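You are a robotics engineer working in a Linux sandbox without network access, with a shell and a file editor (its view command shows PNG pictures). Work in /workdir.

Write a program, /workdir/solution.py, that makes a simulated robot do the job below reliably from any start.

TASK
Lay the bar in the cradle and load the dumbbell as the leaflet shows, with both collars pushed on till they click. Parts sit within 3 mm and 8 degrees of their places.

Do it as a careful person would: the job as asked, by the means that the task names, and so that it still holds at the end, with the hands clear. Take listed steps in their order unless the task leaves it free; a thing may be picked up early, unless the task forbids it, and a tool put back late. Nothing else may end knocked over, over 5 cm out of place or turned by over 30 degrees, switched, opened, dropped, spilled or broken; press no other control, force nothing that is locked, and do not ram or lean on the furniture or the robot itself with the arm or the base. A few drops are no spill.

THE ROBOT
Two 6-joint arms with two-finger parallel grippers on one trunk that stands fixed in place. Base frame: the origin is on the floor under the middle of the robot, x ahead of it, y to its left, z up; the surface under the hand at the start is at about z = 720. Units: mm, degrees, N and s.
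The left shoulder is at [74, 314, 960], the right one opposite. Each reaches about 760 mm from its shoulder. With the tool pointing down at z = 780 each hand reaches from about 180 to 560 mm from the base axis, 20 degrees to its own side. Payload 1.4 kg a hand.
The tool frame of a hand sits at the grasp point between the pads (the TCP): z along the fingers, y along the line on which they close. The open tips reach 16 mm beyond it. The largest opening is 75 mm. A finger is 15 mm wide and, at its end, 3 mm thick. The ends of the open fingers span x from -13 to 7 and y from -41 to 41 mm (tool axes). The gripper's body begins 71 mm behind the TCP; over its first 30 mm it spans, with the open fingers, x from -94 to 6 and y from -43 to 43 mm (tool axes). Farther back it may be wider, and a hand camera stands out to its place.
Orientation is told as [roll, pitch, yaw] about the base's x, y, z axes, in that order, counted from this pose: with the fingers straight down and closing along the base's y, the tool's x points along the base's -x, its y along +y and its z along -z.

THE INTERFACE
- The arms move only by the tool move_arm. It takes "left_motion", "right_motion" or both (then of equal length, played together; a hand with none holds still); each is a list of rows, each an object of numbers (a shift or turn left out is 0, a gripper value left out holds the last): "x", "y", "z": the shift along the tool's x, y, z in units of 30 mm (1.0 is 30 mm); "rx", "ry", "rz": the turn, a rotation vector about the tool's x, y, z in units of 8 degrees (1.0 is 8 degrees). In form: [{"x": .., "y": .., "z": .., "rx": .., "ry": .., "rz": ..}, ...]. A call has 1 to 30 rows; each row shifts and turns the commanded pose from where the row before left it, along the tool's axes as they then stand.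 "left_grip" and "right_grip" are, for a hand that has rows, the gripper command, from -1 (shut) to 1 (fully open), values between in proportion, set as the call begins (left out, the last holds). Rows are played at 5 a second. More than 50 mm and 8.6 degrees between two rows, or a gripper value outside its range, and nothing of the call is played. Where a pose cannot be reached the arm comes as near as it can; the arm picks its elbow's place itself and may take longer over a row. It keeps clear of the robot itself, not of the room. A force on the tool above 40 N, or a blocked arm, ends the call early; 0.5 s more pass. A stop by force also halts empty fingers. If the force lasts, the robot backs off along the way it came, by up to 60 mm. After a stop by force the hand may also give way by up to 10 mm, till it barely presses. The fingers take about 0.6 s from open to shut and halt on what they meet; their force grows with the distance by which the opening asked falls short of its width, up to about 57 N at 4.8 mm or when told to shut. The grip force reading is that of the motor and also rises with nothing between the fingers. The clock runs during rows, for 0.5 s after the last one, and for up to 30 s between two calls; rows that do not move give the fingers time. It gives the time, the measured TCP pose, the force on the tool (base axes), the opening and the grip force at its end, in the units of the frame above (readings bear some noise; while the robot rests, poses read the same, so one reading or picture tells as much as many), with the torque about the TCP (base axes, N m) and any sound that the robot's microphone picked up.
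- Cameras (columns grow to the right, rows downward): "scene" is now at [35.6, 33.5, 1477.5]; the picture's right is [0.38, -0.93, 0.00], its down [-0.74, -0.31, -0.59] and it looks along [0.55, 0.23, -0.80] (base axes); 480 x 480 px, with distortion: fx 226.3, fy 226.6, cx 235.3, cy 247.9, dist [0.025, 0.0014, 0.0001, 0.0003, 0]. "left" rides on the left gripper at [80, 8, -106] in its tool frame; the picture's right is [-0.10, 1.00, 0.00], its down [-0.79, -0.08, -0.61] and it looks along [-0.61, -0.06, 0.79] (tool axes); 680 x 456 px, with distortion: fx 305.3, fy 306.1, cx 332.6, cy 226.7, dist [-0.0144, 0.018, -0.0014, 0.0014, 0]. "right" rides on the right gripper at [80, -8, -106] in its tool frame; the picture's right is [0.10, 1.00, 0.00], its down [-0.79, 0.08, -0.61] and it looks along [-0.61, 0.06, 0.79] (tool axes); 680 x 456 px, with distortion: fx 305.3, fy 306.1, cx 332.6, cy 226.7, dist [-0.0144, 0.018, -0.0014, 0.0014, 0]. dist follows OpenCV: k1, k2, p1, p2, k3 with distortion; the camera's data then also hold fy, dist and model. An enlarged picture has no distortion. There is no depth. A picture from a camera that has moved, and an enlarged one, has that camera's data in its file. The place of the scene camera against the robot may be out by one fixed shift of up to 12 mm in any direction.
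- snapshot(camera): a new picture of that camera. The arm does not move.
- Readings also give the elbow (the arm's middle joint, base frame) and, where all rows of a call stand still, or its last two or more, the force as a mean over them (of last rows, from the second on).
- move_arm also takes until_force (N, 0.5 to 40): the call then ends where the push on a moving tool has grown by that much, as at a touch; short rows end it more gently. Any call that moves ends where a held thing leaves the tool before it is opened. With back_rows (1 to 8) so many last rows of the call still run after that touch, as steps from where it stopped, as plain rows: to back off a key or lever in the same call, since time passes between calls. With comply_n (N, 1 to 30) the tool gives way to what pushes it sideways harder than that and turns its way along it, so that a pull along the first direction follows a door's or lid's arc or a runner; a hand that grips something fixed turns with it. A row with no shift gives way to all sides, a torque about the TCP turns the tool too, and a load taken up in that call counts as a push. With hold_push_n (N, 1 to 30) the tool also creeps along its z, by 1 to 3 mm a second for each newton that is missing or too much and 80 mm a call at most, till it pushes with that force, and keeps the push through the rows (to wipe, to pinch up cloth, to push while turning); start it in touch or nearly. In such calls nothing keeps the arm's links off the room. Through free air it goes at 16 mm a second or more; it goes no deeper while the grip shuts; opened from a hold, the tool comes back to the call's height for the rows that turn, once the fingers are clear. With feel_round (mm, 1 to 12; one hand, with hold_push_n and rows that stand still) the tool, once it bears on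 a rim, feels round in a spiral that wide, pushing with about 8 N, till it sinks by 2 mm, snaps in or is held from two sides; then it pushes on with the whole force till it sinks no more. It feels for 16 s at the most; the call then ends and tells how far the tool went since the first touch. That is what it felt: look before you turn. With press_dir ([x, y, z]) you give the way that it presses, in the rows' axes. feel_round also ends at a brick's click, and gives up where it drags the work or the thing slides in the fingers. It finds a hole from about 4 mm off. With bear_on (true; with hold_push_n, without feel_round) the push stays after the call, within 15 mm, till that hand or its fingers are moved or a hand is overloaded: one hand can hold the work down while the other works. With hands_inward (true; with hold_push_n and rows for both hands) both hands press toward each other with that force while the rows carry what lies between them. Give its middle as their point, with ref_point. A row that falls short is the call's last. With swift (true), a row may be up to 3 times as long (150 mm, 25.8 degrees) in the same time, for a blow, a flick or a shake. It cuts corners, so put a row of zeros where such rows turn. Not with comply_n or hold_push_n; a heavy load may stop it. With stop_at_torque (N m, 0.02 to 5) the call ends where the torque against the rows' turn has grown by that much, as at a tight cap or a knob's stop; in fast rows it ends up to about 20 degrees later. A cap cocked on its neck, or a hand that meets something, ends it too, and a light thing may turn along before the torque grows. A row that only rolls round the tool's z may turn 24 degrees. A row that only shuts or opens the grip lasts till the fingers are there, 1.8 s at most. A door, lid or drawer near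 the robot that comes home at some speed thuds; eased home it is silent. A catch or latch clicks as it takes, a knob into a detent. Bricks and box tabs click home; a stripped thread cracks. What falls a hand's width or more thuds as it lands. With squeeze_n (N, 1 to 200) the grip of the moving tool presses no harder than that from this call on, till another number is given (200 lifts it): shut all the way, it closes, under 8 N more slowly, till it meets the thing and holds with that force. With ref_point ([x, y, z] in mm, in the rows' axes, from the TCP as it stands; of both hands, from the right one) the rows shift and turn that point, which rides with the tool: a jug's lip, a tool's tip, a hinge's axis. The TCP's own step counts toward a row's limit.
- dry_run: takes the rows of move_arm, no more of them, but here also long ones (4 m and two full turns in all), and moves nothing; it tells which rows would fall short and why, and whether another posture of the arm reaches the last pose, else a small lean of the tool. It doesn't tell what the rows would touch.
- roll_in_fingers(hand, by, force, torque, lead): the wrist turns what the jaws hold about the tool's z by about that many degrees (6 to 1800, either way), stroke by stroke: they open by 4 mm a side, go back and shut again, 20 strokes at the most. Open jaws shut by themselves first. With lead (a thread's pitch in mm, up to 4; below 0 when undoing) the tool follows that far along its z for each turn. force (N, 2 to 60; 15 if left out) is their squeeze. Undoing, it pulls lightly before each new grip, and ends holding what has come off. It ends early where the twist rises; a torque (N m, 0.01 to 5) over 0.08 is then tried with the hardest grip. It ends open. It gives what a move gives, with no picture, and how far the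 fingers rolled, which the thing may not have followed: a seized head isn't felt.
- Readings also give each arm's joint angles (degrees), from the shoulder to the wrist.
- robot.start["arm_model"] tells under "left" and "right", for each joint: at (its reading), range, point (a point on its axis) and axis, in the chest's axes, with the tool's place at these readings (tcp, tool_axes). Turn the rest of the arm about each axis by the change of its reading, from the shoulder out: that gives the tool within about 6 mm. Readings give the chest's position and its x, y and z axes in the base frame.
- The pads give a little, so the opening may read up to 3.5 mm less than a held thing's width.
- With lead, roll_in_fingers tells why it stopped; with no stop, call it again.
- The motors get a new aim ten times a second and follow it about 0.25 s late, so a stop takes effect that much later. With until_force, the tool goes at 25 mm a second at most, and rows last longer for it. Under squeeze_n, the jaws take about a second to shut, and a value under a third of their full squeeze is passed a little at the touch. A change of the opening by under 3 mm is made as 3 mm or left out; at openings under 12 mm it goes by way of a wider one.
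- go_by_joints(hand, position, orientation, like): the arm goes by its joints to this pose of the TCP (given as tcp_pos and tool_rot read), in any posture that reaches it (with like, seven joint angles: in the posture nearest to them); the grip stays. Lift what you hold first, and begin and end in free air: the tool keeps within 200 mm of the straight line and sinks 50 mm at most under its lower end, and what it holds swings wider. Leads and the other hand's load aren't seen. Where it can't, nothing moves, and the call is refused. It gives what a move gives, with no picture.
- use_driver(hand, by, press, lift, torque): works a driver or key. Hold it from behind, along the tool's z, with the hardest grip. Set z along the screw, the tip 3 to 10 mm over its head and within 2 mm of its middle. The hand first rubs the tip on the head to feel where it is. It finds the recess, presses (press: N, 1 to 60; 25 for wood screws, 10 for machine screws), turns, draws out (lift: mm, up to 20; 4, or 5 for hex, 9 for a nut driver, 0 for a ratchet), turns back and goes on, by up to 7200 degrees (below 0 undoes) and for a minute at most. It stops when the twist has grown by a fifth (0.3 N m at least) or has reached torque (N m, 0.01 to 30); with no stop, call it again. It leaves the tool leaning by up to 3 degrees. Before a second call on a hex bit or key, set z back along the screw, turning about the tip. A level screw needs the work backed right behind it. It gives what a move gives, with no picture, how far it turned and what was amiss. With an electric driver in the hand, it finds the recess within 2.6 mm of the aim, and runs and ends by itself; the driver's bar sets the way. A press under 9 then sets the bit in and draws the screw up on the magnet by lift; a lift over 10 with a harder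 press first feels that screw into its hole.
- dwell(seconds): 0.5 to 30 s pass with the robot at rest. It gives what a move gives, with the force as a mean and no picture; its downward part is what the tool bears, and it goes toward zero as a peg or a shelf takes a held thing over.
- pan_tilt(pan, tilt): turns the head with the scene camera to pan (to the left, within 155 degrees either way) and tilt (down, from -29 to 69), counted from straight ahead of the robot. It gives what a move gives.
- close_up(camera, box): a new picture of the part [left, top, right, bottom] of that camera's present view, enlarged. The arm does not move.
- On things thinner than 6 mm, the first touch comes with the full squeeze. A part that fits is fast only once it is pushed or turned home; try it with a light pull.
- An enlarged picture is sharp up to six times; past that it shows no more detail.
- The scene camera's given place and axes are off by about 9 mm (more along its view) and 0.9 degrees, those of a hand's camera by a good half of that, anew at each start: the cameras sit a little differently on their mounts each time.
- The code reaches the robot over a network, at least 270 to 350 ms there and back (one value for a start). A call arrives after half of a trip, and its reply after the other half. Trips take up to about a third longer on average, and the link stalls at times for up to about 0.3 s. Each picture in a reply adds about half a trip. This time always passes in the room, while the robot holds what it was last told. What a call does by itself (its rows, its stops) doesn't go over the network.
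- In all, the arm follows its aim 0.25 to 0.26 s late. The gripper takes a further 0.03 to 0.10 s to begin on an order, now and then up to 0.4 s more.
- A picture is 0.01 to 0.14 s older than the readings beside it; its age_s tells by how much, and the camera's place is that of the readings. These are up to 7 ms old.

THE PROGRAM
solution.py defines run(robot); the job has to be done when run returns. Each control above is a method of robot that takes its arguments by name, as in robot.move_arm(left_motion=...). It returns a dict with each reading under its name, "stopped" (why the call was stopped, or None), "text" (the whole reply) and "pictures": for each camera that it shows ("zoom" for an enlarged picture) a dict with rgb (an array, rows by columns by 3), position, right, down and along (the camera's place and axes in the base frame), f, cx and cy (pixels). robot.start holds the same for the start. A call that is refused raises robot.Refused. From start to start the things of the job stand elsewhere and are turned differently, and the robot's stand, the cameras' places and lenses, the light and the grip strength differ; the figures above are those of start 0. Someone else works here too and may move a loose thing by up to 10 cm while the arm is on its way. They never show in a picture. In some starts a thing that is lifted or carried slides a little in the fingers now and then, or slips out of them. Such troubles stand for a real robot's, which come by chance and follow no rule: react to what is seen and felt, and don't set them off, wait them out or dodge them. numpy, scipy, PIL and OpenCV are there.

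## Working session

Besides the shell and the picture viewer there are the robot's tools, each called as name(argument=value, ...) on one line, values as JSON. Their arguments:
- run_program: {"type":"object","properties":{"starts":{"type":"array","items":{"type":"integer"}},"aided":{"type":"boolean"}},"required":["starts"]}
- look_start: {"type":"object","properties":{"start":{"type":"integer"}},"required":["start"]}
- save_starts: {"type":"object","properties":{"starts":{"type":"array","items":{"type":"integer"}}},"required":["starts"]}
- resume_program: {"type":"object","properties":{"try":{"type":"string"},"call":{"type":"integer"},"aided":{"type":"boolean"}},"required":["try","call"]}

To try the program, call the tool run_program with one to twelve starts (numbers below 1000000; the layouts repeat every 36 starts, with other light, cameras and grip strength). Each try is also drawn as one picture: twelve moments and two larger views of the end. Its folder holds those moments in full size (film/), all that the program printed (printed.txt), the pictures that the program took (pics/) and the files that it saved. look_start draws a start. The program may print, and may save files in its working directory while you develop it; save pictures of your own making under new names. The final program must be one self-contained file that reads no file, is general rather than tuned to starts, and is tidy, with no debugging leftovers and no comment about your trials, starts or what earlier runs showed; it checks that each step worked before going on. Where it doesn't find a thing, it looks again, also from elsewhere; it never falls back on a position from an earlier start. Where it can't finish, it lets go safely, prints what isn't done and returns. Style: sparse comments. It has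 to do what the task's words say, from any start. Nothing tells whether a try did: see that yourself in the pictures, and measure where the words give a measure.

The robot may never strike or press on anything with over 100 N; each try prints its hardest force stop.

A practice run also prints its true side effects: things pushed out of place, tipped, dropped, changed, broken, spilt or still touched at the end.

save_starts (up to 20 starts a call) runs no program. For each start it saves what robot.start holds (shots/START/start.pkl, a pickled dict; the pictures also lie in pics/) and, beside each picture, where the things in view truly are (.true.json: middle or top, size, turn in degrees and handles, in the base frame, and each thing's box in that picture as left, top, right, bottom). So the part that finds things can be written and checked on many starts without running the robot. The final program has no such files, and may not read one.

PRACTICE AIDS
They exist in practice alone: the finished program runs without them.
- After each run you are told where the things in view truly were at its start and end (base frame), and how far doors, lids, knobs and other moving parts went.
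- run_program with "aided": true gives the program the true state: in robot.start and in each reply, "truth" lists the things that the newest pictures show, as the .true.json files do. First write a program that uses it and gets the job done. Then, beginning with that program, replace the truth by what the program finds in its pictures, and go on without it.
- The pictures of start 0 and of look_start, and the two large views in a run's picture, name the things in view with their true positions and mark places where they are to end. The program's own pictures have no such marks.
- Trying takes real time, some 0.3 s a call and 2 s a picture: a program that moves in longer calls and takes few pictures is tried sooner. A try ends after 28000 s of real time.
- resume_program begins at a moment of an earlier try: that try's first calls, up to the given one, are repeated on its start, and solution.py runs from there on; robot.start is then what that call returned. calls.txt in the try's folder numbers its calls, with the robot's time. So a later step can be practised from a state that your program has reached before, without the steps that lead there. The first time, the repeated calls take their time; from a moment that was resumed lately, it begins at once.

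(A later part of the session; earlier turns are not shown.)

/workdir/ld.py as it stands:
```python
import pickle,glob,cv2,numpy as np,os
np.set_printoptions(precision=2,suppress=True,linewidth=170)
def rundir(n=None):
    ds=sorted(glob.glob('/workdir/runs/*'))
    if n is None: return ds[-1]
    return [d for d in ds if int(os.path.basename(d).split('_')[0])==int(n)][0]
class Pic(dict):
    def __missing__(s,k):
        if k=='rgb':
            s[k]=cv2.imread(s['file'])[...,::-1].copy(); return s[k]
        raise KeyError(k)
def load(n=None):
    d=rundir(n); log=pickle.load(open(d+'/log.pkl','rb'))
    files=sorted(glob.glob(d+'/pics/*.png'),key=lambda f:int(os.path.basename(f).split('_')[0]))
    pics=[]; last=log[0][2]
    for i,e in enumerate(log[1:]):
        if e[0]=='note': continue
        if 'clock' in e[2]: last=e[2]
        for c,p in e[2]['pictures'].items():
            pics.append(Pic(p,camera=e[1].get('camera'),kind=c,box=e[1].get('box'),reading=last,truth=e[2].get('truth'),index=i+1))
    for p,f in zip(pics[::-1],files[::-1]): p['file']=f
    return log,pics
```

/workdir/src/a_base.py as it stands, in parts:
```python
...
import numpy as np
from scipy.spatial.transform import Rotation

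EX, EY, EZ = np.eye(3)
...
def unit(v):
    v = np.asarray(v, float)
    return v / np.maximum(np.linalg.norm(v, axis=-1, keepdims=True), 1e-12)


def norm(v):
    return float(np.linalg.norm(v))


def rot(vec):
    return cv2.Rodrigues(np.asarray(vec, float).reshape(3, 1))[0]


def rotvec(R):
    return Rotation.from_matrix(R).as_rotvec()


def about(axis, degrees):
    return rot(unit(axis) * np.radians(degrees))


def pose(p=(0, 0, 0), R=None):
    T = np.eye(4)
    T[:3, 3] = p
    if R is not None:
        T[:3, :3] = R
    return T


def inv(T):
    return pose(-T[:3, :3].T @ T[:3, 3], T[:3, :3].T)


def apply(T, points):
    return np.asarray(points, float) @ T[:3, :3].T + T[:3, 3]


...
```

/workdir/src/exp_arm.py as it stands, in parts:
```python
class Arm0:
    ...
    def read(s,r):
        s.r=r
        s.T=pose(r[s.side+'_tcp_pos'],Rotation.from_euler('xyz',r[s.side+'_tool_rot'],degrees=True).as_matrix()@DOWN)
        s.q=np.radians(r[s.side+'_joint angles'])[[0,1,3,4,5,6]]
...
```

View /workdir/tmp/a.png

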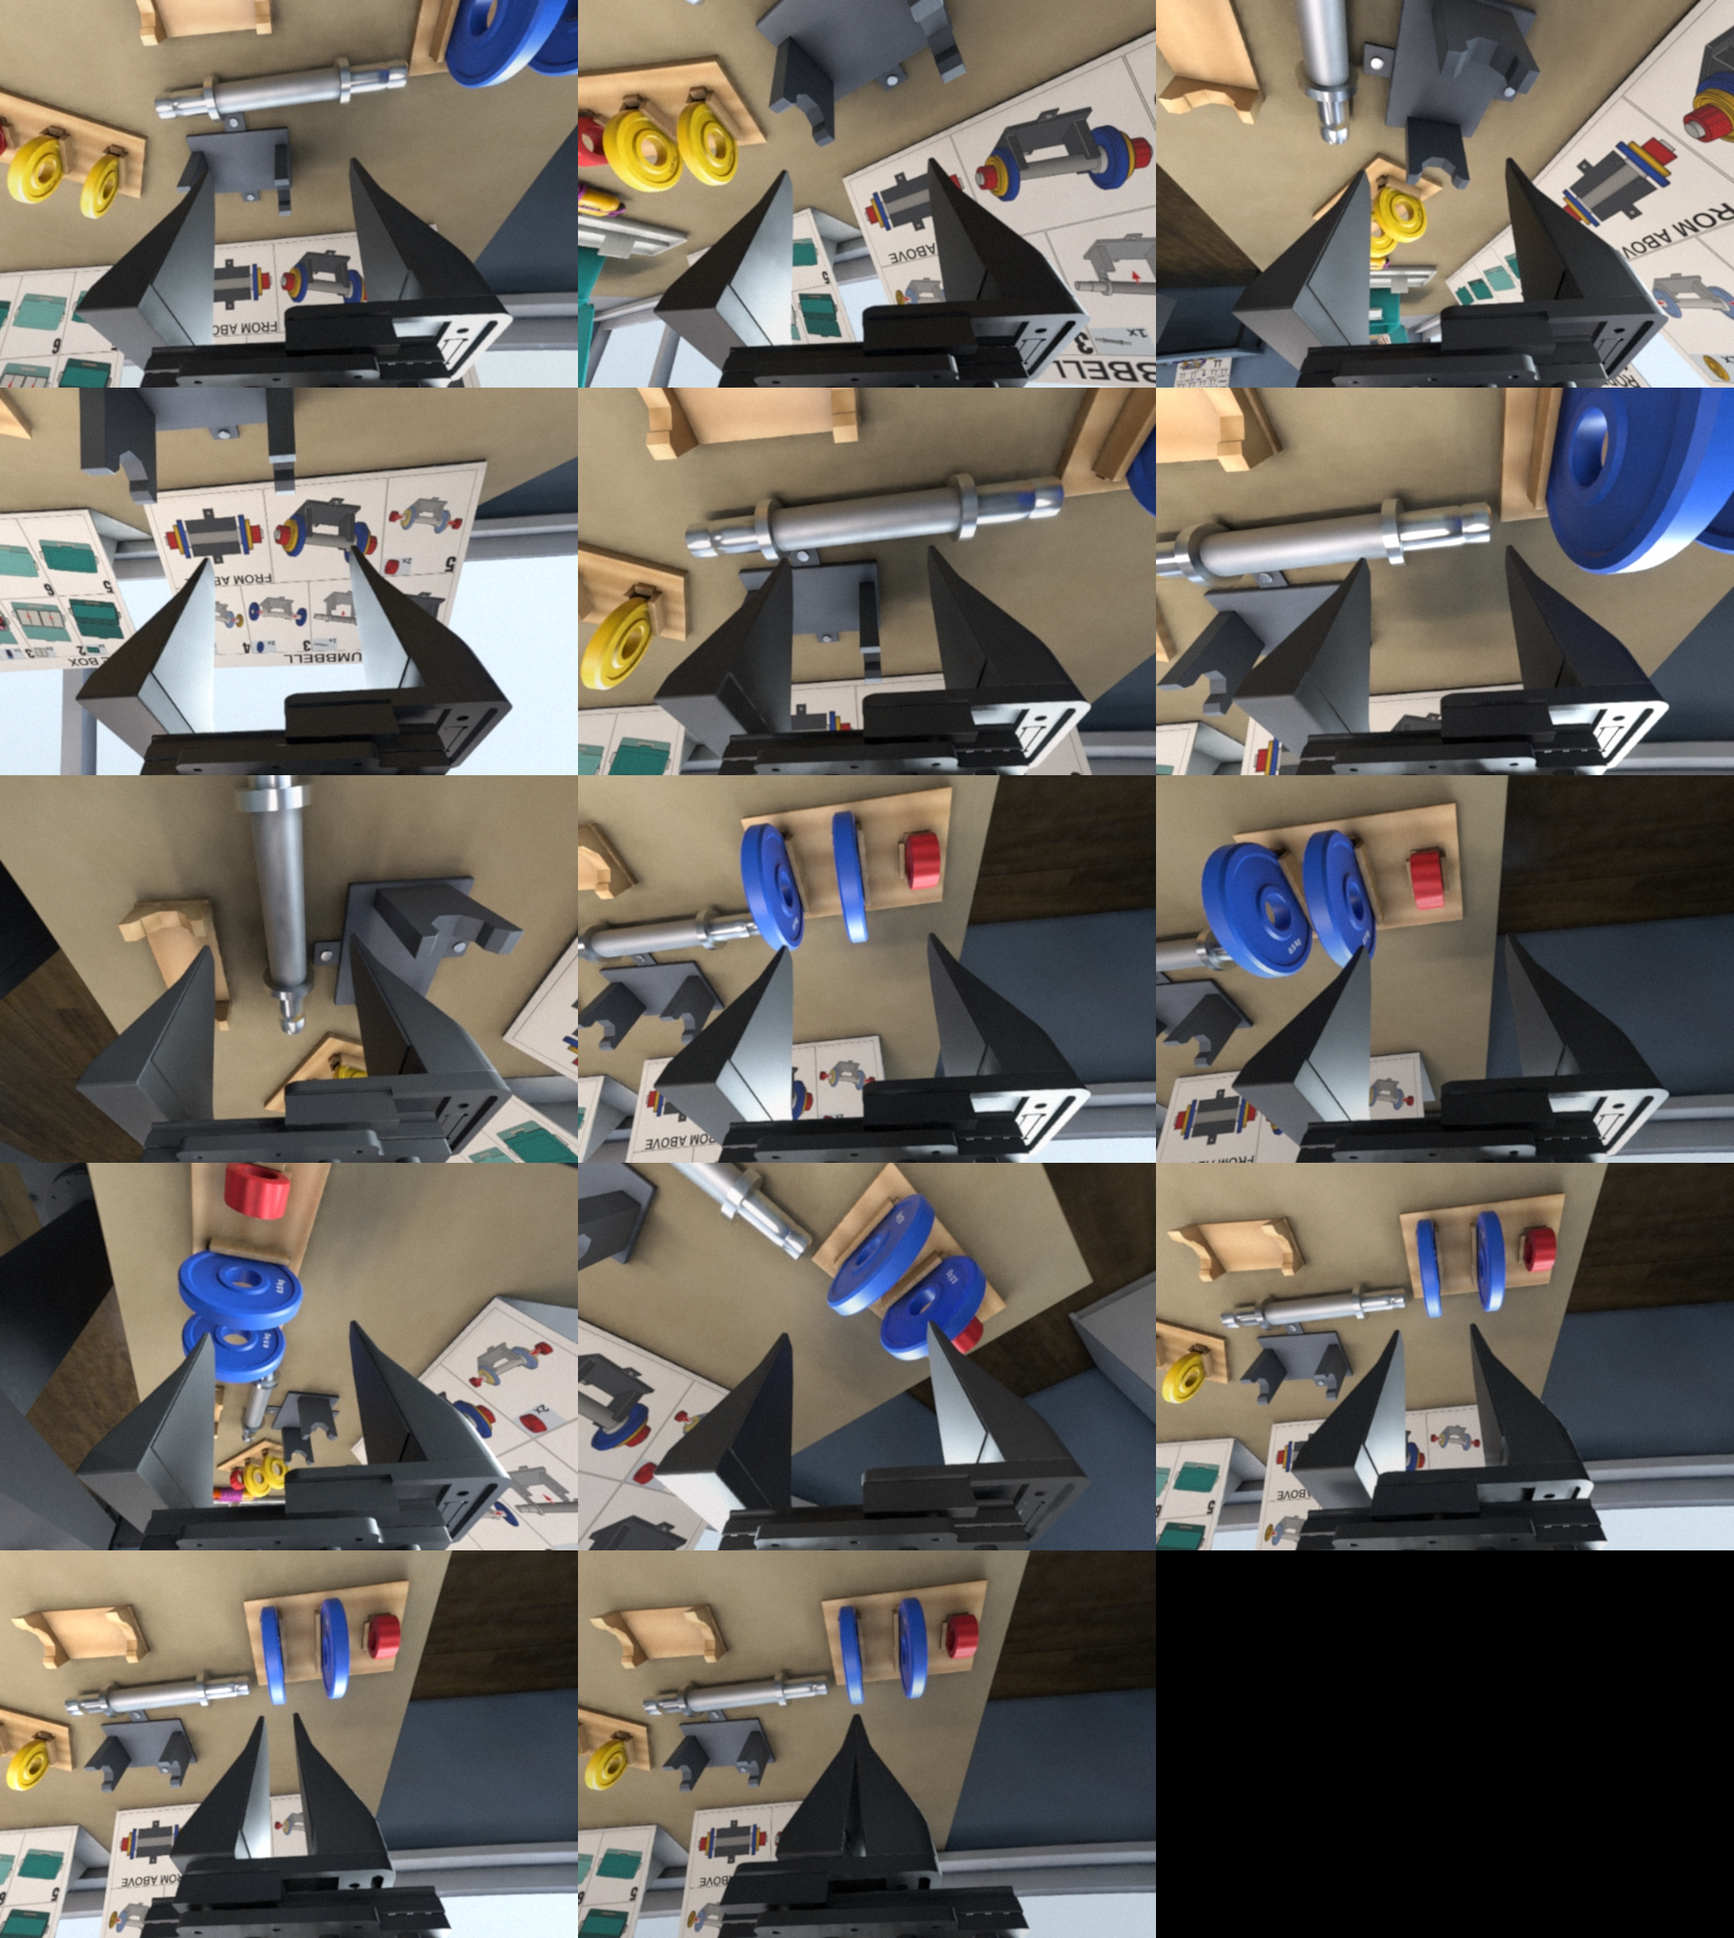

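View /workdir/tmp/b.png

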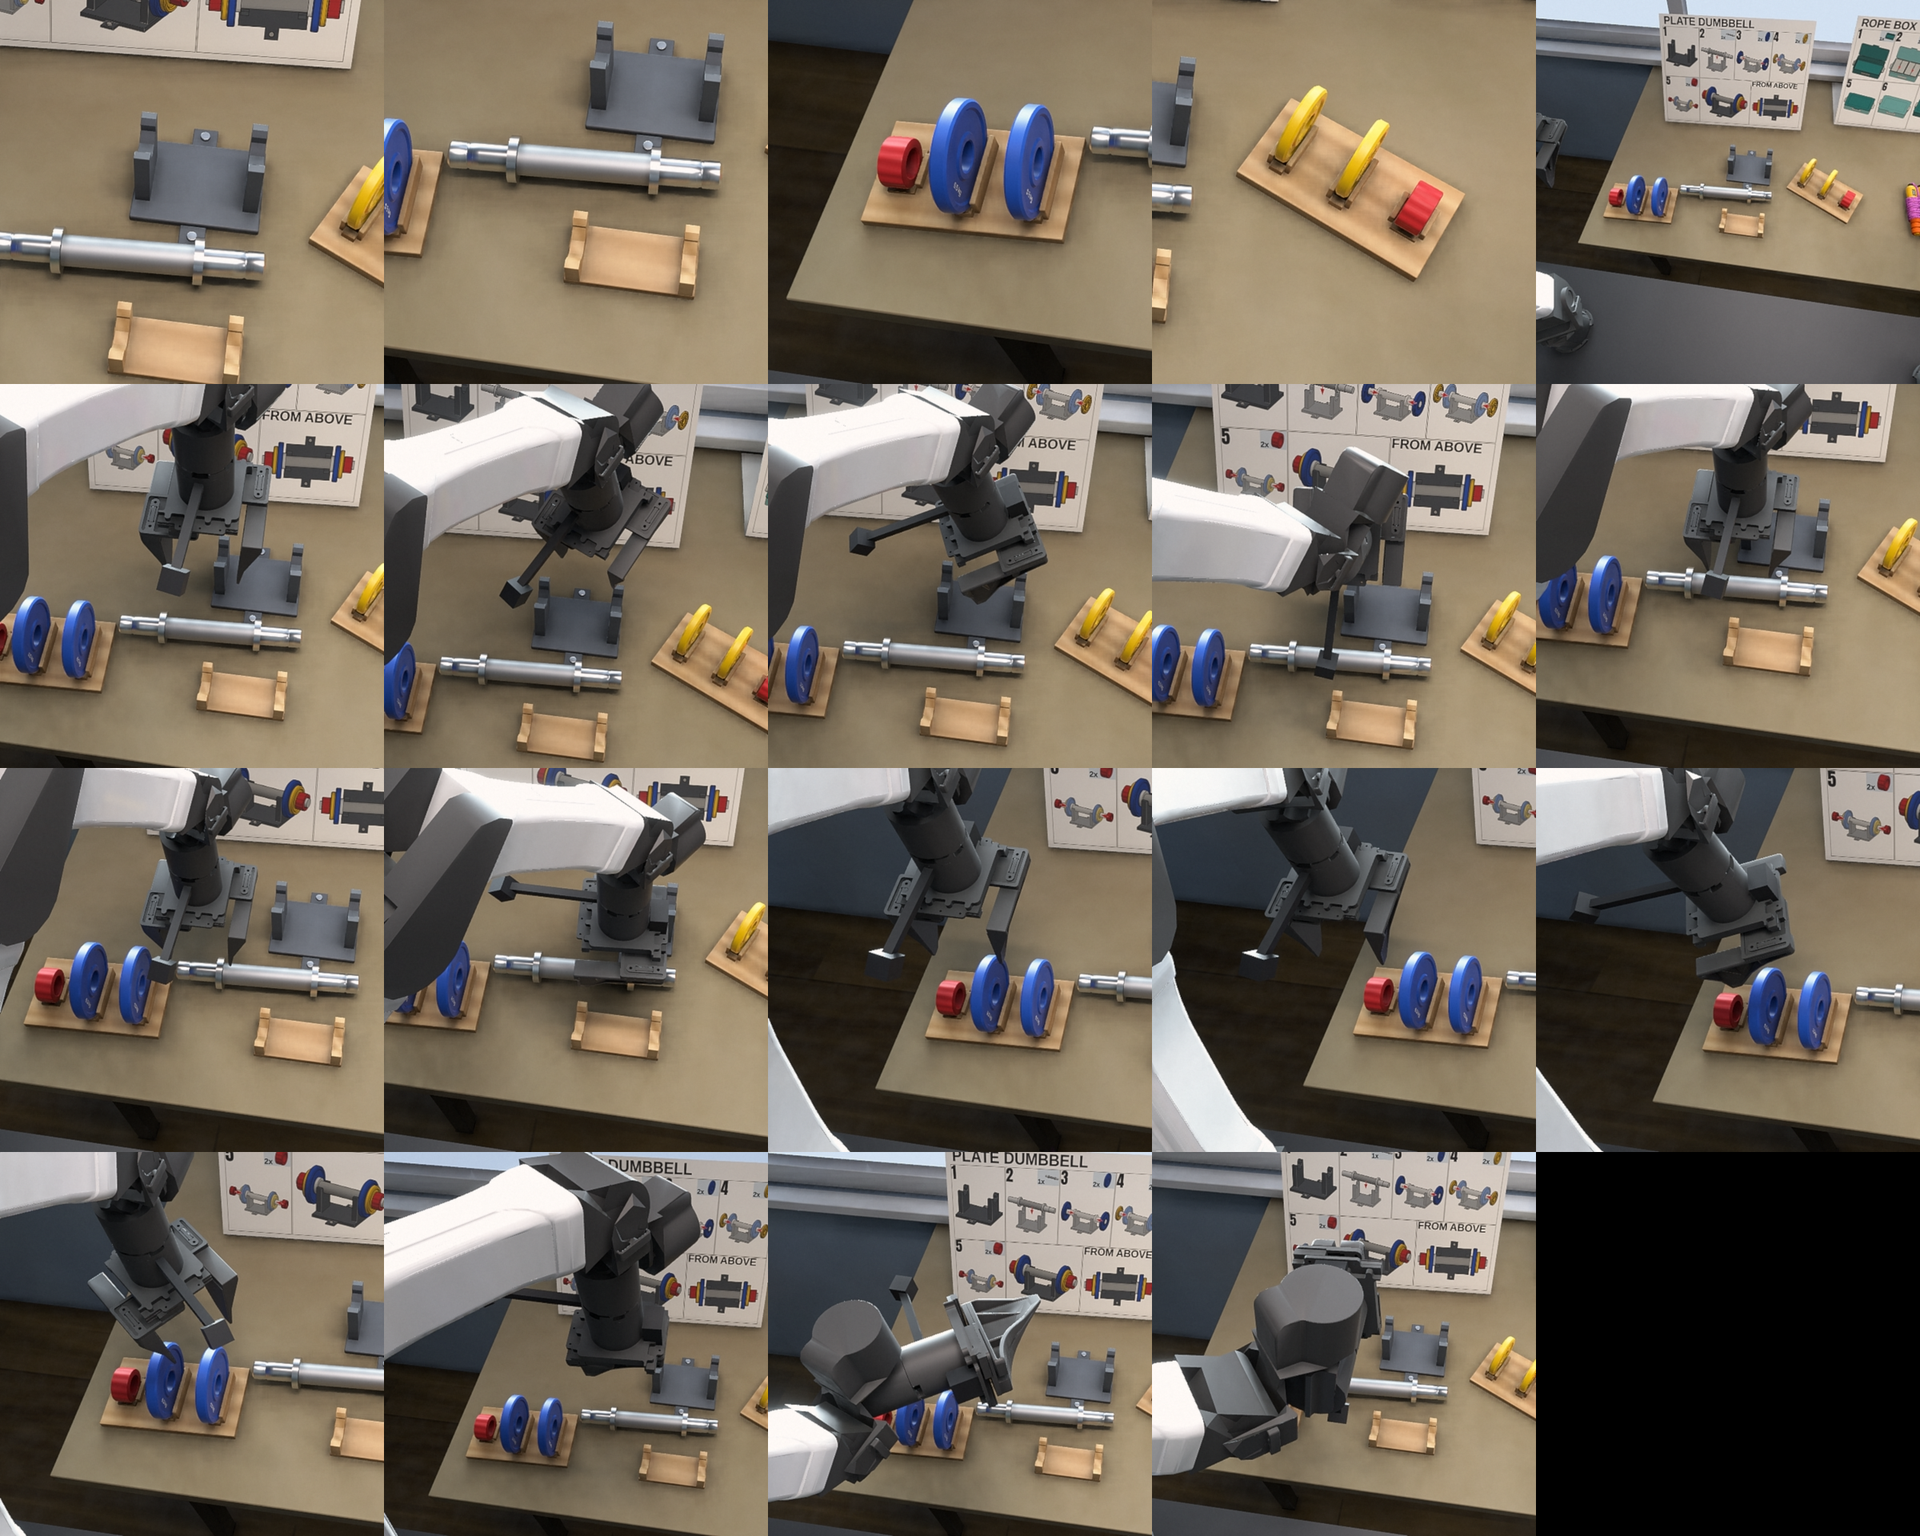

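```bash
cd /workdir; python3 -c "
from ld import *
log,pics=load()
z=[p for p in pics if p['kind']=='zoom' and p['camera']=='left']
f=[p for p in pics if p['kind']=='left']
s=[p for p in pics if p['camera']=='scene']
def crop(p,x,y,w,h,S=(600,500)): return cv2.resize(p['rgb'][y:y+h,x:x+w],S,interpolation=cv2.INTER_CUBIC)
ims=[crop(z[5],150,0,360,300),crop(f[2],220,0,270,225),crop(f[6],350,100,270,225),crop(s[1],130,120,240,200),crop(s[-2],150,130,264,220),crop(f[5],410,0,270,225)]
cv2.imwrite('tmp/a.png',np.vstack([np.hstack(ims[:3]),np.hstack(ims[3:])])[...,::-1])
"
```

```text
(no output)
```

View /workdir/tmp/a.png

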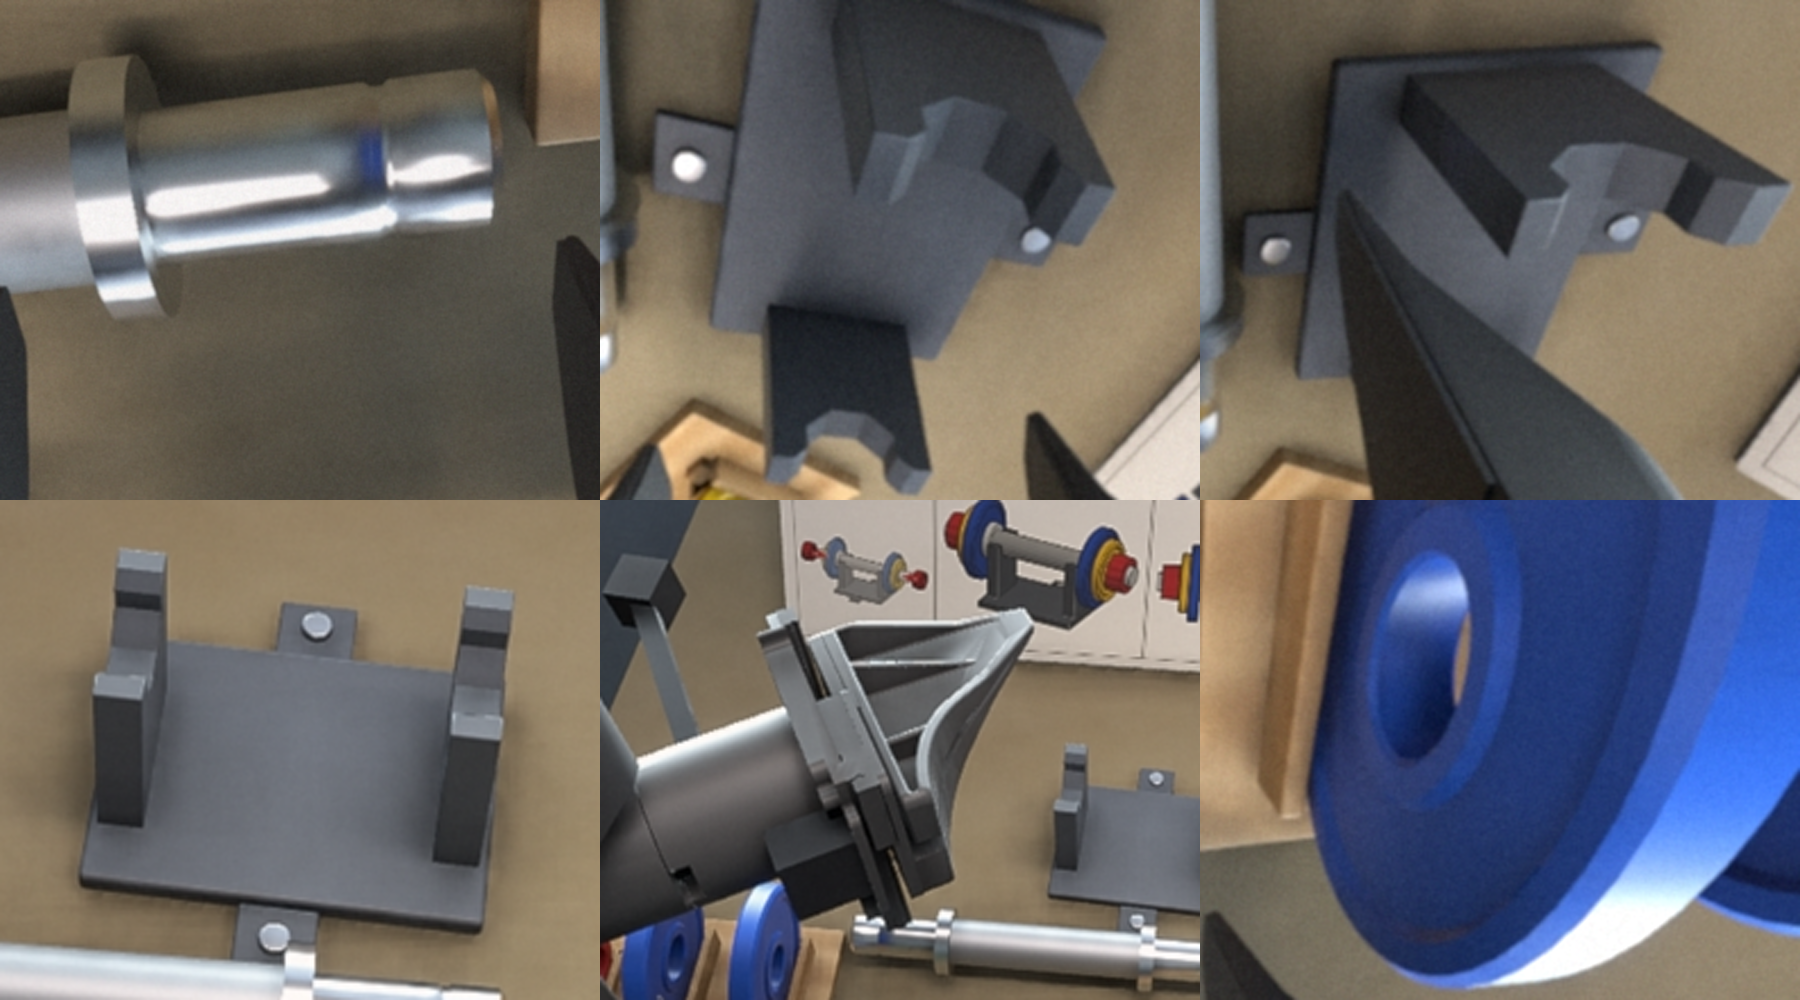

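```bash
cd /workdir; cat > t3.py <<'E'
from ld import *
log,pics=load(7)
s=[p for p in pics if p['camera']=='scene']
p=s[1]
def bp(u,v,z):
    u=130+u/2.5;v=120+v/2.5
    d=p['along']+p['right']*(u-p['cx'])/p['f']+p['down']*(v-p['cy'])/p['f']
    return p['position']+d*(z-p['position'][2])/d[2]
for n,u,v,zs in [('nl',80,375,[728]),('nr',483,420,[728]),('nlb',82,387,[720]),('nrb',483,433,[720]),('far',250,149,[728]),('p',98,325,[728]),('p',143,327,[728]),('pt',93,200,[790,800,810]),('pt',143,203,[800]),('ft',119,50,[800]),('q',433,361,[728]),('q',479,365,[728]),('qt',501,241,[800]),('scr',275,436,[725]),('scr',317,125,[725]),('tab',281,103,[723]),('tab',358,110,[723])]:
    print(n,[bp(u,v,z) for z in zs])
E
python3 t3.py
```

```text
nl [array([509.66,  98.02, 728.  ])]
nr [array([510.67, -25.3 , 728.  ])]
nlb [array([510.46,  97.67, 720.  ])]
nrb [array([511.08, -26.05, 720.  ])]
far [array([602.98,  56.84, 728.  ])]
p [array([528.62,  95.29, 728.  ])]
p [array([529.83,  81.4 , 728.  ])]
pt [array([531.06,  96.31, 790.  ]), array([523.85,  95.07, 800.  ]), array([516.64,  93.84, 810.  ])]
pt [array([524.8 ,  80.66, 800.  ])]
ft [array([579.78,  95.65, 800.  ])]
q [array([529.82,  -8.51, 728.  ])]
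q [array([530.33, -22.61, 728.  ])]
qt [array([525.76, -22.32, 800.  ])]
scr [array([498.09,  36.53, 725.  ])]
scr [array([618.03,  36.56, 725.  ])]
tab [array([626.99,  49.31, 723.  ])]
tab [array([627.62,  23.97, 723.  ])]
```

```bash
cd /workdir; sed -i 's/^from scipy.spatial.transform import Rotation/from scipy.spatial import ConvexHull\nfrom scipy.spatial.transform import Rotation/' src/a_base.py
cat > geo.py <<'E'
# offline measurement of the parts' dimensions by multi-view edge fitting
exec(open('src/a_base.py').read())
from ld import *
import sys
def box(x,y,z): return np.array([[a,b,c] for a in x for b in y for c in z],float)
def lathe(profile,n=48):
    a=np.arange(n)*2*np.pi/n
    return np.vstack([np.stack([r*np.cos(a),np.full(n,y),r*np.sin(a)],1) for r,y in profile])
PAR=dict(bx=47,by=61,bh=8,py0=45,py1=59,px=28,ph=72,hx=20,tx=70,ty=12,th=3,hx0=16.5,hz=67,
         gr=16,s0=61,s1=69,sr=12.5,L=123,bc=1.5,yc=1.5,cc=1.2,bR=48,yR=37,cR=22,bT=7,yT=5.5,cT=11,shR=21)
def disc(R,t,c): return [lathe([(R-c,-t),(R,-t+c),(R,t-c),(R-c,t)])]
def solids(n,p):
    if n=='cradle':
        S=[box([-p['bx'],p['bx']],[-p['by'],p['by']],[0,p['bh']]),box([-p['tx'],p['tx']],[-p['ty'],p['ty']],[0,p['th']])]
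        for s in(-1,1):
            y=[s*p['py0'],s*p['py1']]
            S.append(box([-p['px']+2,p['px']-2],y,[1,44]))
            for t in(-1,1):
                S.append(np.array([[t*x,b,z] for b in y for x,z in((p['px'],1),(p['px'],p['ph']),(p['hx'],p['ph']),(p['hx0'],p['hz']),(p['hx0'],1))]))
        return S
    if n=='bar':
        S=[lathe([(p['gr'],-p['s0']-1),(p['gr'],p['s0']+1)])]
        for s in(-1,1):
            S+=[lathe([(p['shR'],s*p['s0']),(p['shR'],s*p['s1'])]),lathe([(p['sr'],s*(p['s1']-1)),(p['sr'],s*(p['L']-2)),(p['sr']-2,s*p['L'])])]
        return S
    k=n[0] if n[0]!='r' else 'c'
    return disc(p[k+'R'],p[k+'T'],p[k+'c'])
class Sh:
    def __init__(s,n):
        s.n=n;S=solids(n,PAR);s.planes=[];A=[];off=0
        for k,pts in enumerate(S):
            h=ConvexHull(pts);s.planes.append(np.unique(h.equations.round(5),axis=0))
            for i,(tri,nb) in enumerate(zip(h.simplices,h.neighbors)):
                for m,j in enumerate(nb):
                    if j>i and h.equations[i,:3]@h.equations[j,:3]<0.9999:
                        a,b=np.delete(tri,m);c=max(1,int(round(norm(pts[a]-pts[b])/2.5)))
                        for t in (np.arange(c)+.5)/c: A.append([a+off,b+off,t,k,*h.equations[i,:3],*h.equations[j,:3]])
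            off+=len(pts)
        A=np.array(A);s.a,s.b,s.t,s.k=A[:,0].astype(int),A[:,1].astype(int),A[:,2:3],A[:,3].astype(int);s.n1=A[:,4:7];s.n2=A[:,7:]
        V=np.vstack(S);s.tan=unit(V[s.b]-V[s.a]);s.P=s.pts(PAR)
        s.dP=np.stack([(s.pts({**PAR,k:PAR[k]+.1})-s.P)/.1 for k in PAR],-1)
    def pts(s,p):
        V=np.vstack(solids(s.n,p));return V[s.a]*(1-s.t)+V[s.b]*s.t
def hits(planes,eye,P,grow,far):
    e=planes[:,:3]@eye+planes[:,3]-grow; d=(P-eye)@planes[:,:3].T
    t=-e/np.where(abs(d)<1e-9,1e-9,d)
    return np.where(d<0,t,0).max(1)<np.minimum(np.where(d>=0,t,9).min(1),far)
def prep(p):
    im=p['rgb'];f=p['f']
    if 'dist' in p:
        K=np.array([[f,0,p['cx']],[0,p['fy'],p['cy']],[0,0,1]]);K2=K.copy();K2[1,1]=f
        m=cv2.initUndistortRectifyMap(K,np.array(p['dist']),None,K2,im.shape[1::-1],cv2.CV_32FC1);im=cv2.remap(im,*m,cv2.INTER_CUBIC,borderMode=cv2.BORDER_REPLICATE)
    p['im']=im;p['sm']=cv2.GaussianBlur(im.astype('f'),(0,0),.7)
    p['T0']=pose(p['position'],Rotation.from_matrix(np.array([p['right'],p['down'],p['along']]).T).as_matrix());p['T']=p['T0'].copy()
    l=np.log(p['sm']+6);r,g,b=l[...,0],l[...,1],l[...,2];sg=lambda x:np.clip(x+.5,0,1)
    p['like']=dict(bl=sg((b-r-.55)/.3),ye=sg((g-b-.6)/.25)*sg((.3-(r-g))/.1),re=sg((r-g-.6)/.3),cr=sg((b-r+.08)/.12)*sg((.45-(b-r))/.2)*sg((5-g)/.3),ba=sg((b-r+.15)/.15)*sg((.45-(b-r))/.2)*sg((g-4.3)/.4))
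def pj(p,X): return X[...,:2]/X[...,2:]*p['f']+[p['cx']+OFF,p['cy']+OFF]
OFF=0
def samp(im,uv): return cv2.remap(im,uv[...,0].astype('f'),uv[...,1].astype('f'),cv2.INTER_LINEAR,borderMode=cv2.BORDER_REPLICATE)
def outline(p,n):
    s=SH[n];M=inv(p['T'])@OB[n];eye=inv(M)[:3,3]
    v=eye-s.P;i=np.where(((v*s.n1).sum(1)>0)!=((v*s.n2).sum(1)>0))[0]
    X=apply(M,s.P[i]);uv=pj(p,X);h,w=p['im'].shape[:2]
    ok=(X[:,2]>20)&(uv[:,0]>4)&(uv[:,1]>4)&(uv[:,0]<w-5)&(uv[:,1]<h-5);i=i[ok];X=X[ok]
    if p['camera']!='scene' and len(i):
        u=(X[:,:2]/X[:,2:]*F0['f']+[F0['cx'],F0['cy']]).astype(int);i=i[~FM[u[:,1].clip(0,455),u[:,0].clip(0,679)]]
    for m in OB:
        D=inv(OB[m])@OB[n]
        for k,pl in enumerate(SH[m].planes):
            if not len(i):break
            hit=hits(pl,apply(D,eye),apply(D,s.P[i]),.4 if m==n else 1.5,3 if m[:2]==n[:2] else 1)
            if m==n:hit&=s.k[i]!=k
            i=i[~hit]
    X=apply(M,s.P[i]);uv=pj(p,X);N=np.cross(s.tan[i],s.P[i]-eye);N*=np.sign((N*(s.n1[i]+s.n2[i])).sum(1))[:,None]
    return i,X,uv,unit((N@M[:3,:3].T)[:,:2]),M
def measure(p,n,uv,nn,L):
    t=np.arange(-L-3,L+3.01,.5);g=uv[:,None]+nn[:,None]*t[None,:,None];tt=nn[:,None,::-1]*[1,-1]
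    c=sum(samp(p['sm'],g+tt*k) for k in(-1,0,1))/3;lk=samp(p['like'][n[:2]],g)
    G=np.linalg.norm(c[:,7:-5]-c[:,5:-7],axis=-1);t=t[6:-6]
    W=(lk[:,1:-11]+.1)*(1.1-lk[:,11:-1])
    if n=='bar':W=W+.3
    pk=np.zeros_like(G,bool);pk[:,1:-1]=(G[:,1:-1]>=G[:,:-2])&(G[:,1:-1]>G[:,2:])
    S=np.minimum(G,25)*W*pk*np.exp(-.5*(t/L)**2);j=S.argmax(1).clip(1,len(t)-2);r=np.arange(len(j))
    a,b,c=G[r,j-1],G[r,j],G[r,j+1]
    return t[j]+.25*np.clip((a-c)/np.minimum(a-2*b+c,-1e-6),-1,1),np.clip((S[r,j]-2)/8,0,1)
def jac(p,X,nn):
    g=np.c_[nn,-(nn*X[:,:2]).sum(1)/X[:,2]]*p['f']/X[:,2:]
    return g
def tw(d): return pose(d[:3],rot(d[3:]))
def draw(p,sc=1):
    im=cv2.resize(p['im'],None,fx=sc,fy=sc,interpolation=cv2.INTER_CUBIC)
    for n in OB:
        for u in outline(p,n)[2]: cv2.circle(im,tuple(((u+.5)*sc*8-4).round().astype(int)),6,(0,255,0),-1,cv2.LINE_AA,3)
    return im
def coarse(p,sig):
    rng=np.random.default_rng(0)
    for it in range(7):
        D=rng.normal(size=(500,6))*sig*.6**it;D[0]=0;sc=np.zeros(500);b=max(1.5,12*.6**it)
        for n in OB:
            i,X,uv,nn,M=outline(p,n)
            if len(i)<5:continue
            U=pj(p,X[None]-D[:,None,:3]-np.cross(D[:,None,3:],X[None]));lk=cv2.GaussianBlur(p['like'][n[:2]],(0,0),b/2)
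            sc+=(samp(lk,U-nn*b)-samp(lk,U+nn*b)).sum(1)
        p['T']=p['T']@tw(D[np.argsort(-sc)[:3]].mean(0))
if __name__=='__main__':
    log,pics=load(7)
    tr=log[0][2]['truth'];OB={'cradle':pose([552,40,720])}
    for k,t in enumerate(tr):
        if t['name']=='dumbbell bar':OB['bar']=pose(t['centre'],about(EZ,t['yaw']+90))
        elif 'weight' in t['name'] or 'collar' in t['name']:OB[t['name'][:3]+str(k)]=pose(t['centre'],about(EZ,t['yaw']))
    O0=dict(OB);SH={n:Sh(n) for n in OB}
    for p in pics:prep(p)
    full=[p for p in pics if p['kind']=='left'][:11];F0=full[0]
    st=np.array([p['sm'] for p in full]);FM=np.zeros((456,680),np.uint8)
    cv2.fillPoly(FM,[np.array([(238,195),(252,195),(257,400),(330,400),(330,355),(418,350),(408,180),(425,182),(555,295),(610,370),(560,456),(150,456),(80,360),(130,300),(200,245)])],1);FM=FM>0
    sc=[p for p in pics if p['camera']=='scene'][1:5];zs=[p for p in pics if p['camera']=='left' and p['kind']=='zoom']
    groups=[sc]+[[a,b] for a,b in zip(full,zs)]
    for g in groups:
        coarse(g[-3] if g is sc else g[0],np.r_[[5]*3,[.01 if g is sc else .05]*3])
        for p in g:p['T']=(g[-3] if g is sc else g[0])['T']
    names=list(OB);keys=list(PAR);nc=6*len(groups);no=6*len(names);N=nc+no+len(keys);P0=dict(PAR)
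    for it,L in enumerate([10,8,6,5,4,3,3,2,2,2]):
        H=np.zeros((N,N));b=np.zeros(N);st={n:[] for n in names}
        for gi,g in enumerate(groups):
            for p in g:
                for oi,n in enumerate(names):
                    i,X,uv,nn,M=outline(p,n)
                    if len(i)<5:continue
                    r,w=measure(p,n,uv,nn,L);gr=jac(p,X,nn);go=gr@M[:3,:3];J=np.zeros((len(i),N))
                    J[:,6*gi:6*gi+6]=-np.c_[gr,np.cross(X,gr)];J[:,nc+6*oi:nc+6*oi+6]=np.c_[go,np.cross(SH[n].P[i],go)];J[:,nc+no:]=np.einsum('ij,ijk->ik',go,SH[n].dP[i])
                    st[n]+=list(r[w>.3]);w=w/(1+(r/(L/5))**2);H+=J.T@(J*w[:,None]);b+=J.T@(w*r)
        H+=np.diag(np.r_[np.tile([.001]*3+[10]*3,len(groups)),np.tile([.01]*3+[10,1e6,10],len(names)),[.3]*len(keys)])
        H[nc+4,nc+4]-=1e6-10
        for oi,n in enumerate(names):
            D=inv(OB[n])@O0[n];e=np.r_[D[:3,3],rotvec(D[:3,:3])];w=np.array([0,0,1e3,1e9,1e9,1e9] if n=='cradle' else [3,3,3,0,0,0]);k=nc+6*oi+np.arange(6);H[k,k]+=w;b[k]+=w*e
        d=np.linalg.solve(H,b)
        for gi,g in enumerate(groups):
            for p in g:p['T']=p['T']@tw(d[6*gi:6*gi+6])
        for oi,n in enumerate(names):OB[n]=OB[n]@tw(d[nc+6*oi:nc+6*oi+6])
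        for k,v in zip(keys,d[nc+no:]):PAR[k]+=v
        SH={n:Sh(n) for n in OB}
    print({n:round(float(np.median(np.abs(v))),2) for n,v in st.items()})
    print({k:round(float(v),2) for k,v in PAR.items()})
    for n in OB:print(n,OB[n][:3,3],O0[n][:3,3],np.degrees(OB[n][:3,1]))
    for g in groups:
        p=g[0];E=p['T']@inv(p['T0']);tcp=np.array(p['reading']['left_tcp_pos']) if g is not sc else p['position']
        print(apply(E,tcp)-tcp,np.degrees(rotvec(E[:3,:3])),np.degrees(rotvec((inv(p['T0'])@p['T'])[:3,:3])),np.array(p['reading']['left_joint angles']).round())
    pickle.dump(([(g[0]['T'],g[0]['T0'],g[0]['reading']) for g in groups],OB,PAR),open('tmp/geo.pkl','wb'))
    cv2.imwrite('tmp/a.png',np.vstack([np.hstack([draw(full[k]) for k in ks]) for ks in((0,2),(5,8))])[...,::-1])
E
time python3 geo.py
```

```text
{'cradle': 0.3, 'bar': 0.38, 'blu1': 0.23, 'yel2': 0.31, 'blu3': 0.21, 'yel4': 0.29, 'red5': 0.27, 'red6': 0.29}
{'bx': 52.56, 'by': 60.33, 'bh': 3.58, 'py0': 43.1, 'py1': 56.64, 'px': 26.01, 'ph': 75.49, 'hx': 16.58, 'tx': 74.12, 'ty': 12.88, 'th': 0.56, 'hx0': 6.6, 'hz': 57.28, 'gr': 14.01, 's0': 58.16, 's1': 66.07, 'sr': 11.83, 'L': 118.96, 'bc': 2.11, 'yc': 1.55, 'cc': 1.23, 'bR': 47.95, 'yR': 36.12, 'cR': 21.91, 'bT': 7.05, 'yT': 5.08, 'cT': 10.73, 'shR': 20.38}
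cradle [552.07  40.05 720.  ] [552.  40. 720.] [-0.  57.3  0. ]
bar [426.95  92.63 740.74] [427.  93. 741.] [-2.76 57.23  0.2 ]
blu1 [371.23 308.02 777.86] [371. 308. 778.] [-2.17 57.25  0.02]
yel2 [ 506.41 -115.02  766.93] [ 507. -115.  767.] [-26.9  -50.59   0.44]
blu3 [373.6  248.13 777.64] [373. 248. 778.] [-2.21 57.25  0.2 ]
yel4 [ 477.9  -167.63  766.75] [ 478. -168.  767.] [-26.47 -50.82   0.28]
red5 [370.71 368.26 752.23] [371. 368. 752.] [-2.5  57.24  0.49]
red6 [ 445.2  -218.39  752.05] [ 445. -218.  752.] [26.56 50.66  3.36]
[ -5.02   1.05 -18.19] [0.15 1.   0.11] [-0.97 -0.29  0.07] [-26.   6.   0. 102.  72.  90. -25.]
[-0.79 -5.57 -5.37] [ 0.47 -4.45  0.97] [-4.38  1.33 -0.22] [26. 43.  0. 64. 73. 90. 26.]
[ 1.1  -7.47 11.17] [  1.03 -10.42  -4.02] [-8.04  0.51  7.8 ] [29. 55.  0. 52. 53. 90. -1.]
[-7.82 -7.55  7.04] [ 1.13 -7.05  1.41] [-0.64  5.08  5.17] [ 27.  50.   0.  63.  52.  77. -41.]
[30.62 -5.52 14.07] [-1.06 -2.69  2.24] [-2.58  2.31 -1.18] [ 31.  30.   0. 107.   3. 111.  22.]
[-0.1  -5.5  -5.27] [ 0.61 -5.16  1.13] [-5.07  1.6  -0.21] [27. 50.  0. 74. 56. 90. 26.]
[-10.15  -9.77   9.05] [-0.47 -2.5  -0.57] [-2.54 -0.52  0.31] [16. 45.  0. 87. 48. 90. 16.]
[-2.92 -9.3  -1.37] [ 0.44 -5.3   1.15] [0.68 4.9  2.27] [ 34.  48.   0.  80.  54.  90. -53.]
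[ 1.36  1.89 -3.16] [ 1.87 -3.9   1.2 ] [-3.69  2.53  0.43] [ -1.  22.   0. 102.  57.  90.  -2.]
[ 1.54  3.51 -3.52] [ 2.15 -3.27  1.  ] [-3.04  2.56  0.7 ] [-11.  25.   0. 102.  53.  90. -11.]
[ 1.57 -0.88 -0.21] [ 1.52 -3.28  1.11] [0.68 3.21 1.88] [ -3.  17.   0. 109.  51.  80. -73.]
[-0.07  2.25 -3.43] [ 1.61 -3.83  1.2 ] [-3.86 -0.45 -1.9 ] [  3.  24.   0. 102.  55.  90.  52.]
real	0m8.041s
user	0m10.776s
sys	0m0.827s
```

View /workdir/tmp/a.png

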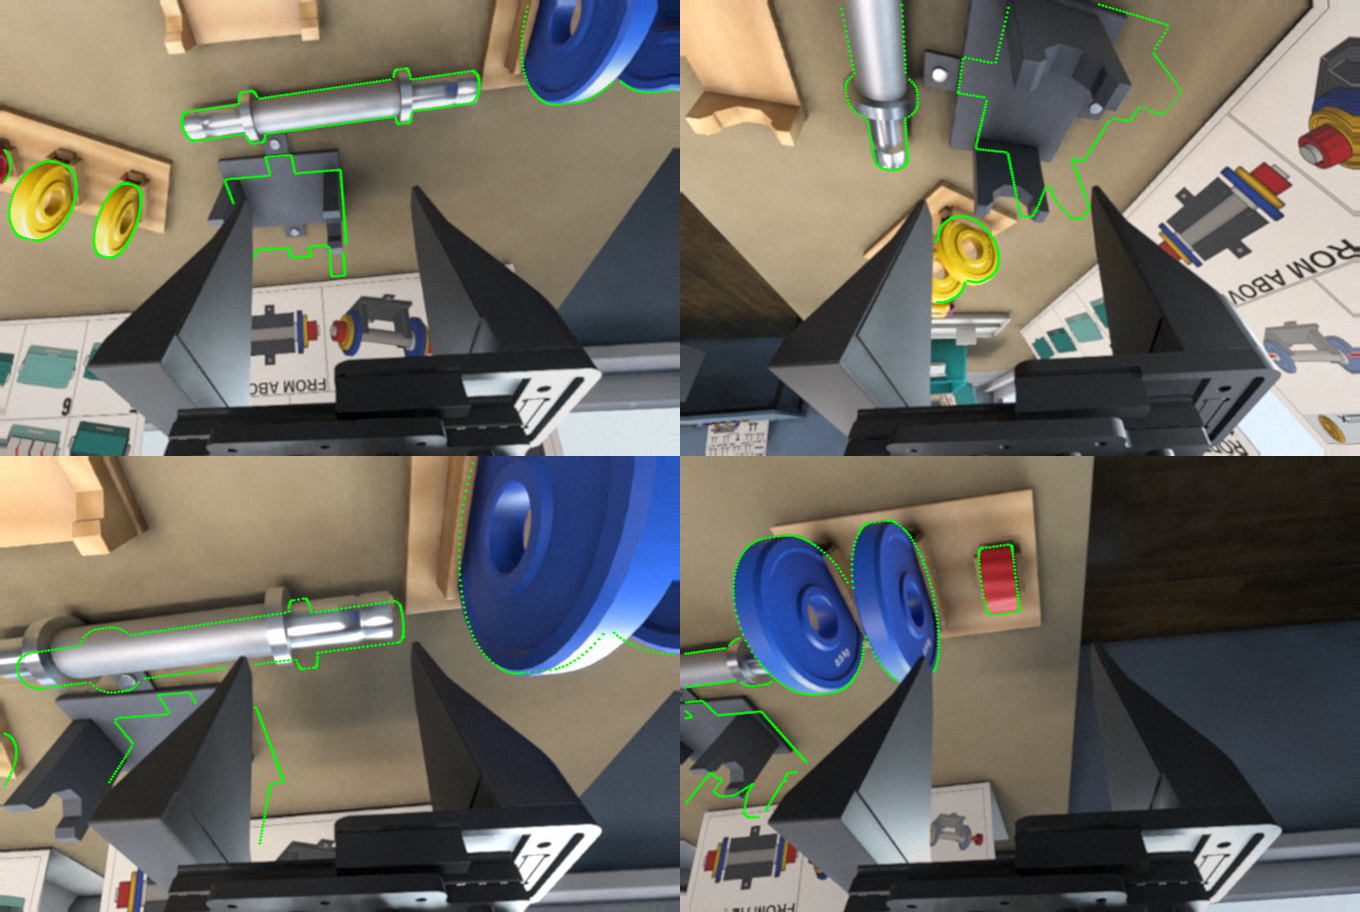

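```bash
cd /workdir; python3 - <<'E'
s=open('geo.py').read()
s=s.replace("bx=47,by=61,bh=8,py0=45,py1=59,px=28,ph=72,hx=20,tx=70,ty=12,th=3,hx0=16.5,hz=67,","bx=45,by=60,bh=8,py0=43.5,py1=57.5,px=27,ph=70,hx=19,tx=68,ty=12,th=3,hx0=15.5,hz=65,")
s=s.replace("gr=16,s0=61,s1=69,sr=12.5,L=123","gr=15,s0=58.5,s1=66.5,sr=12.5,L=119.5")
s=s.replace("pose([552,40,720])","pose([530,40,720])")
s=s.replace("    for g in groups:\n        coarse(g[-3] if g is sc else g[0],np.r_[[5]*3,[.01 if g is sc else .05]*3])","""    for g in groups:
        if g is not sc:
            tcp=np.array(g[0]['reading']['left_tcp_pos']);j1=g[0]['reading']['left_joint angles'][0];g[0]['T']=pose(tcp+[0,2-j1*.28,-4],rot(np.radians([1.8-j1*.048,-4.4,1.1])))@pose(-tcp)@g[0]['T']
        else: g[-3]['T']=pose(g[-3]['T'][:3,3]+[-5,1,-18],rot(np.radians([.15,1,.1]))@g[-3]['T'][:3,:3])
        coarse(g[-3] if g is sc else g[0],np.r_[[2]*3,[.003 if g is sc else .012]*3])""")
open('geo.py','w').write(s)
E
python3 geo.py
```

```text
{'cradle': 0.35, 'bar': 0.39, 'blu1': 0.24, 'yel2': 0.34, 'blu3': 0.2, 'yel4': 0.36, 'red5': 0.24, 'red6': 0.23}
{'bx': 42.57, 'by': 60.11, 'bh': 6.07, 'py0': 43.21, 'py1': 56.96, 'px': 25.61, 'ph': 72.4, 'hx': 18.74, 'tx': 64.51, 'ty': 11.37, 'th': 2.62, 'hx0': 14.62, 'hz': 68.04, 'gr': 13.96, 's0': 57.93, 's1': 66.04, 'sr': 11.85, 'L': 118.63, 'bc': 2.05, 'yc': 0.34, 'cc': 1.28, 'bR': 47.93, 'yR': 35.7, 'cR': 21.88, 'bT': 6.98, 'yT': 4.94, 'cT': 10.76, 'shR': 20.35}
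cradle [520.14  40.02 720.  ] [530.  40. 720.] [-0.  57.3 -0. ]
bar [426.48  92.63 740.96] [427.  93. 741.] [-2.59 57.24 -0.27]
blu1 [371.47 308.02 778.16] [371. 308. 778.] [-2.12 57.26 -0.17]
yel2 [ 506.64 -114.93  766.62] [ 507. -115.  767.] [-27.12 -50.45   1.23]
blu3 [373.76 248.13 778.1 ] [373. 248. 778.] [-2.16 57.25 -0.02]
yel4 [ 478.02 -167.54  767.13] [ 478. -168.  767.] [-26.97 -50.54   1.32]
red5 [370.75 368.16 752.38] [371. 368. 752.] [-2.4  57.24  0.27]
red6 [ 444.89 -218.46  751.92] [ 445. -218.  752.] [26.68 50.7   0.35]
[11.88  3.24 -9.91] [-0.    2.35  0.09] [-2.33 -0.32  0.11] [-26.   6.   0. 102.  72.  90. -25.]
[ 1.36 -4.66 -5.39] [ 0.14 -3.52  0.96] [-3.49  1.   -0.47] [26. 43.  0. 64. 73. 90. 26.]
[ 0.46 -7.32 -0.6 ] [-0.97 -3.05  1.52] [-2.99  1.91 -0.04] [29. 55.  0. 52. 53. 90. -1.]
[ 1.19 -8.57 -5.32] [-1.83 -3.16  1.09] [-2.53  2.39  1.54] [ 27.  50.   0.  63.  52.  77. -41.]
[ 0.57 -5.28 11.1 ] [-1.02 -1.75  1.72] [-1.68  1.72 -1.12] [ 31.  30.   0. 107.   3. 111.  22.]
[ 0.82 -4.92 -5.14] [ 0.06 -3.7   1.07] [-3.67  1.01 -0.58] [27. 50.  0. 74. 56. 90. 26.]
[ 1.52 -2.62 -4.31] [ 0.83 -3.6   0.96] [-3.5   1.53 -0.07] [16. 45.  0. 87. 48. 90. 16.]
[-1.83 -9.06 -2.72] [-0.68 -3.81  0.94] [-0.5   3.62  1.58] [ 34.  48.   0.  80.  54.  90. -53.]
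[ 2.71  2.3  -3.  ] [ 1.65 -3.27  1.09] [-3.07  2.24  0.34] [ -1.  22.   0. 102.  57.  90.  -2.]
[ 2.56  3.77 -3.59] [ 1.93 -2.76  0.93] [-2.55  2.3   0.6 ] [-11.  25.   0. 102.  53.  90. -11.]
[ 2.58 -0.68 -0.22] [ 1.35 -2.8   1.06] [0.64 2.84 1.54] [ -3.  17.   0. 109.  51.  80. -73.]
[ 1.02  2.54 -3.27] [ 1.44 -3.22  1.07] [-3.3  -0.29 -1.6 ] [  3.  24.   0. 102.  55.  90.  52.]
```

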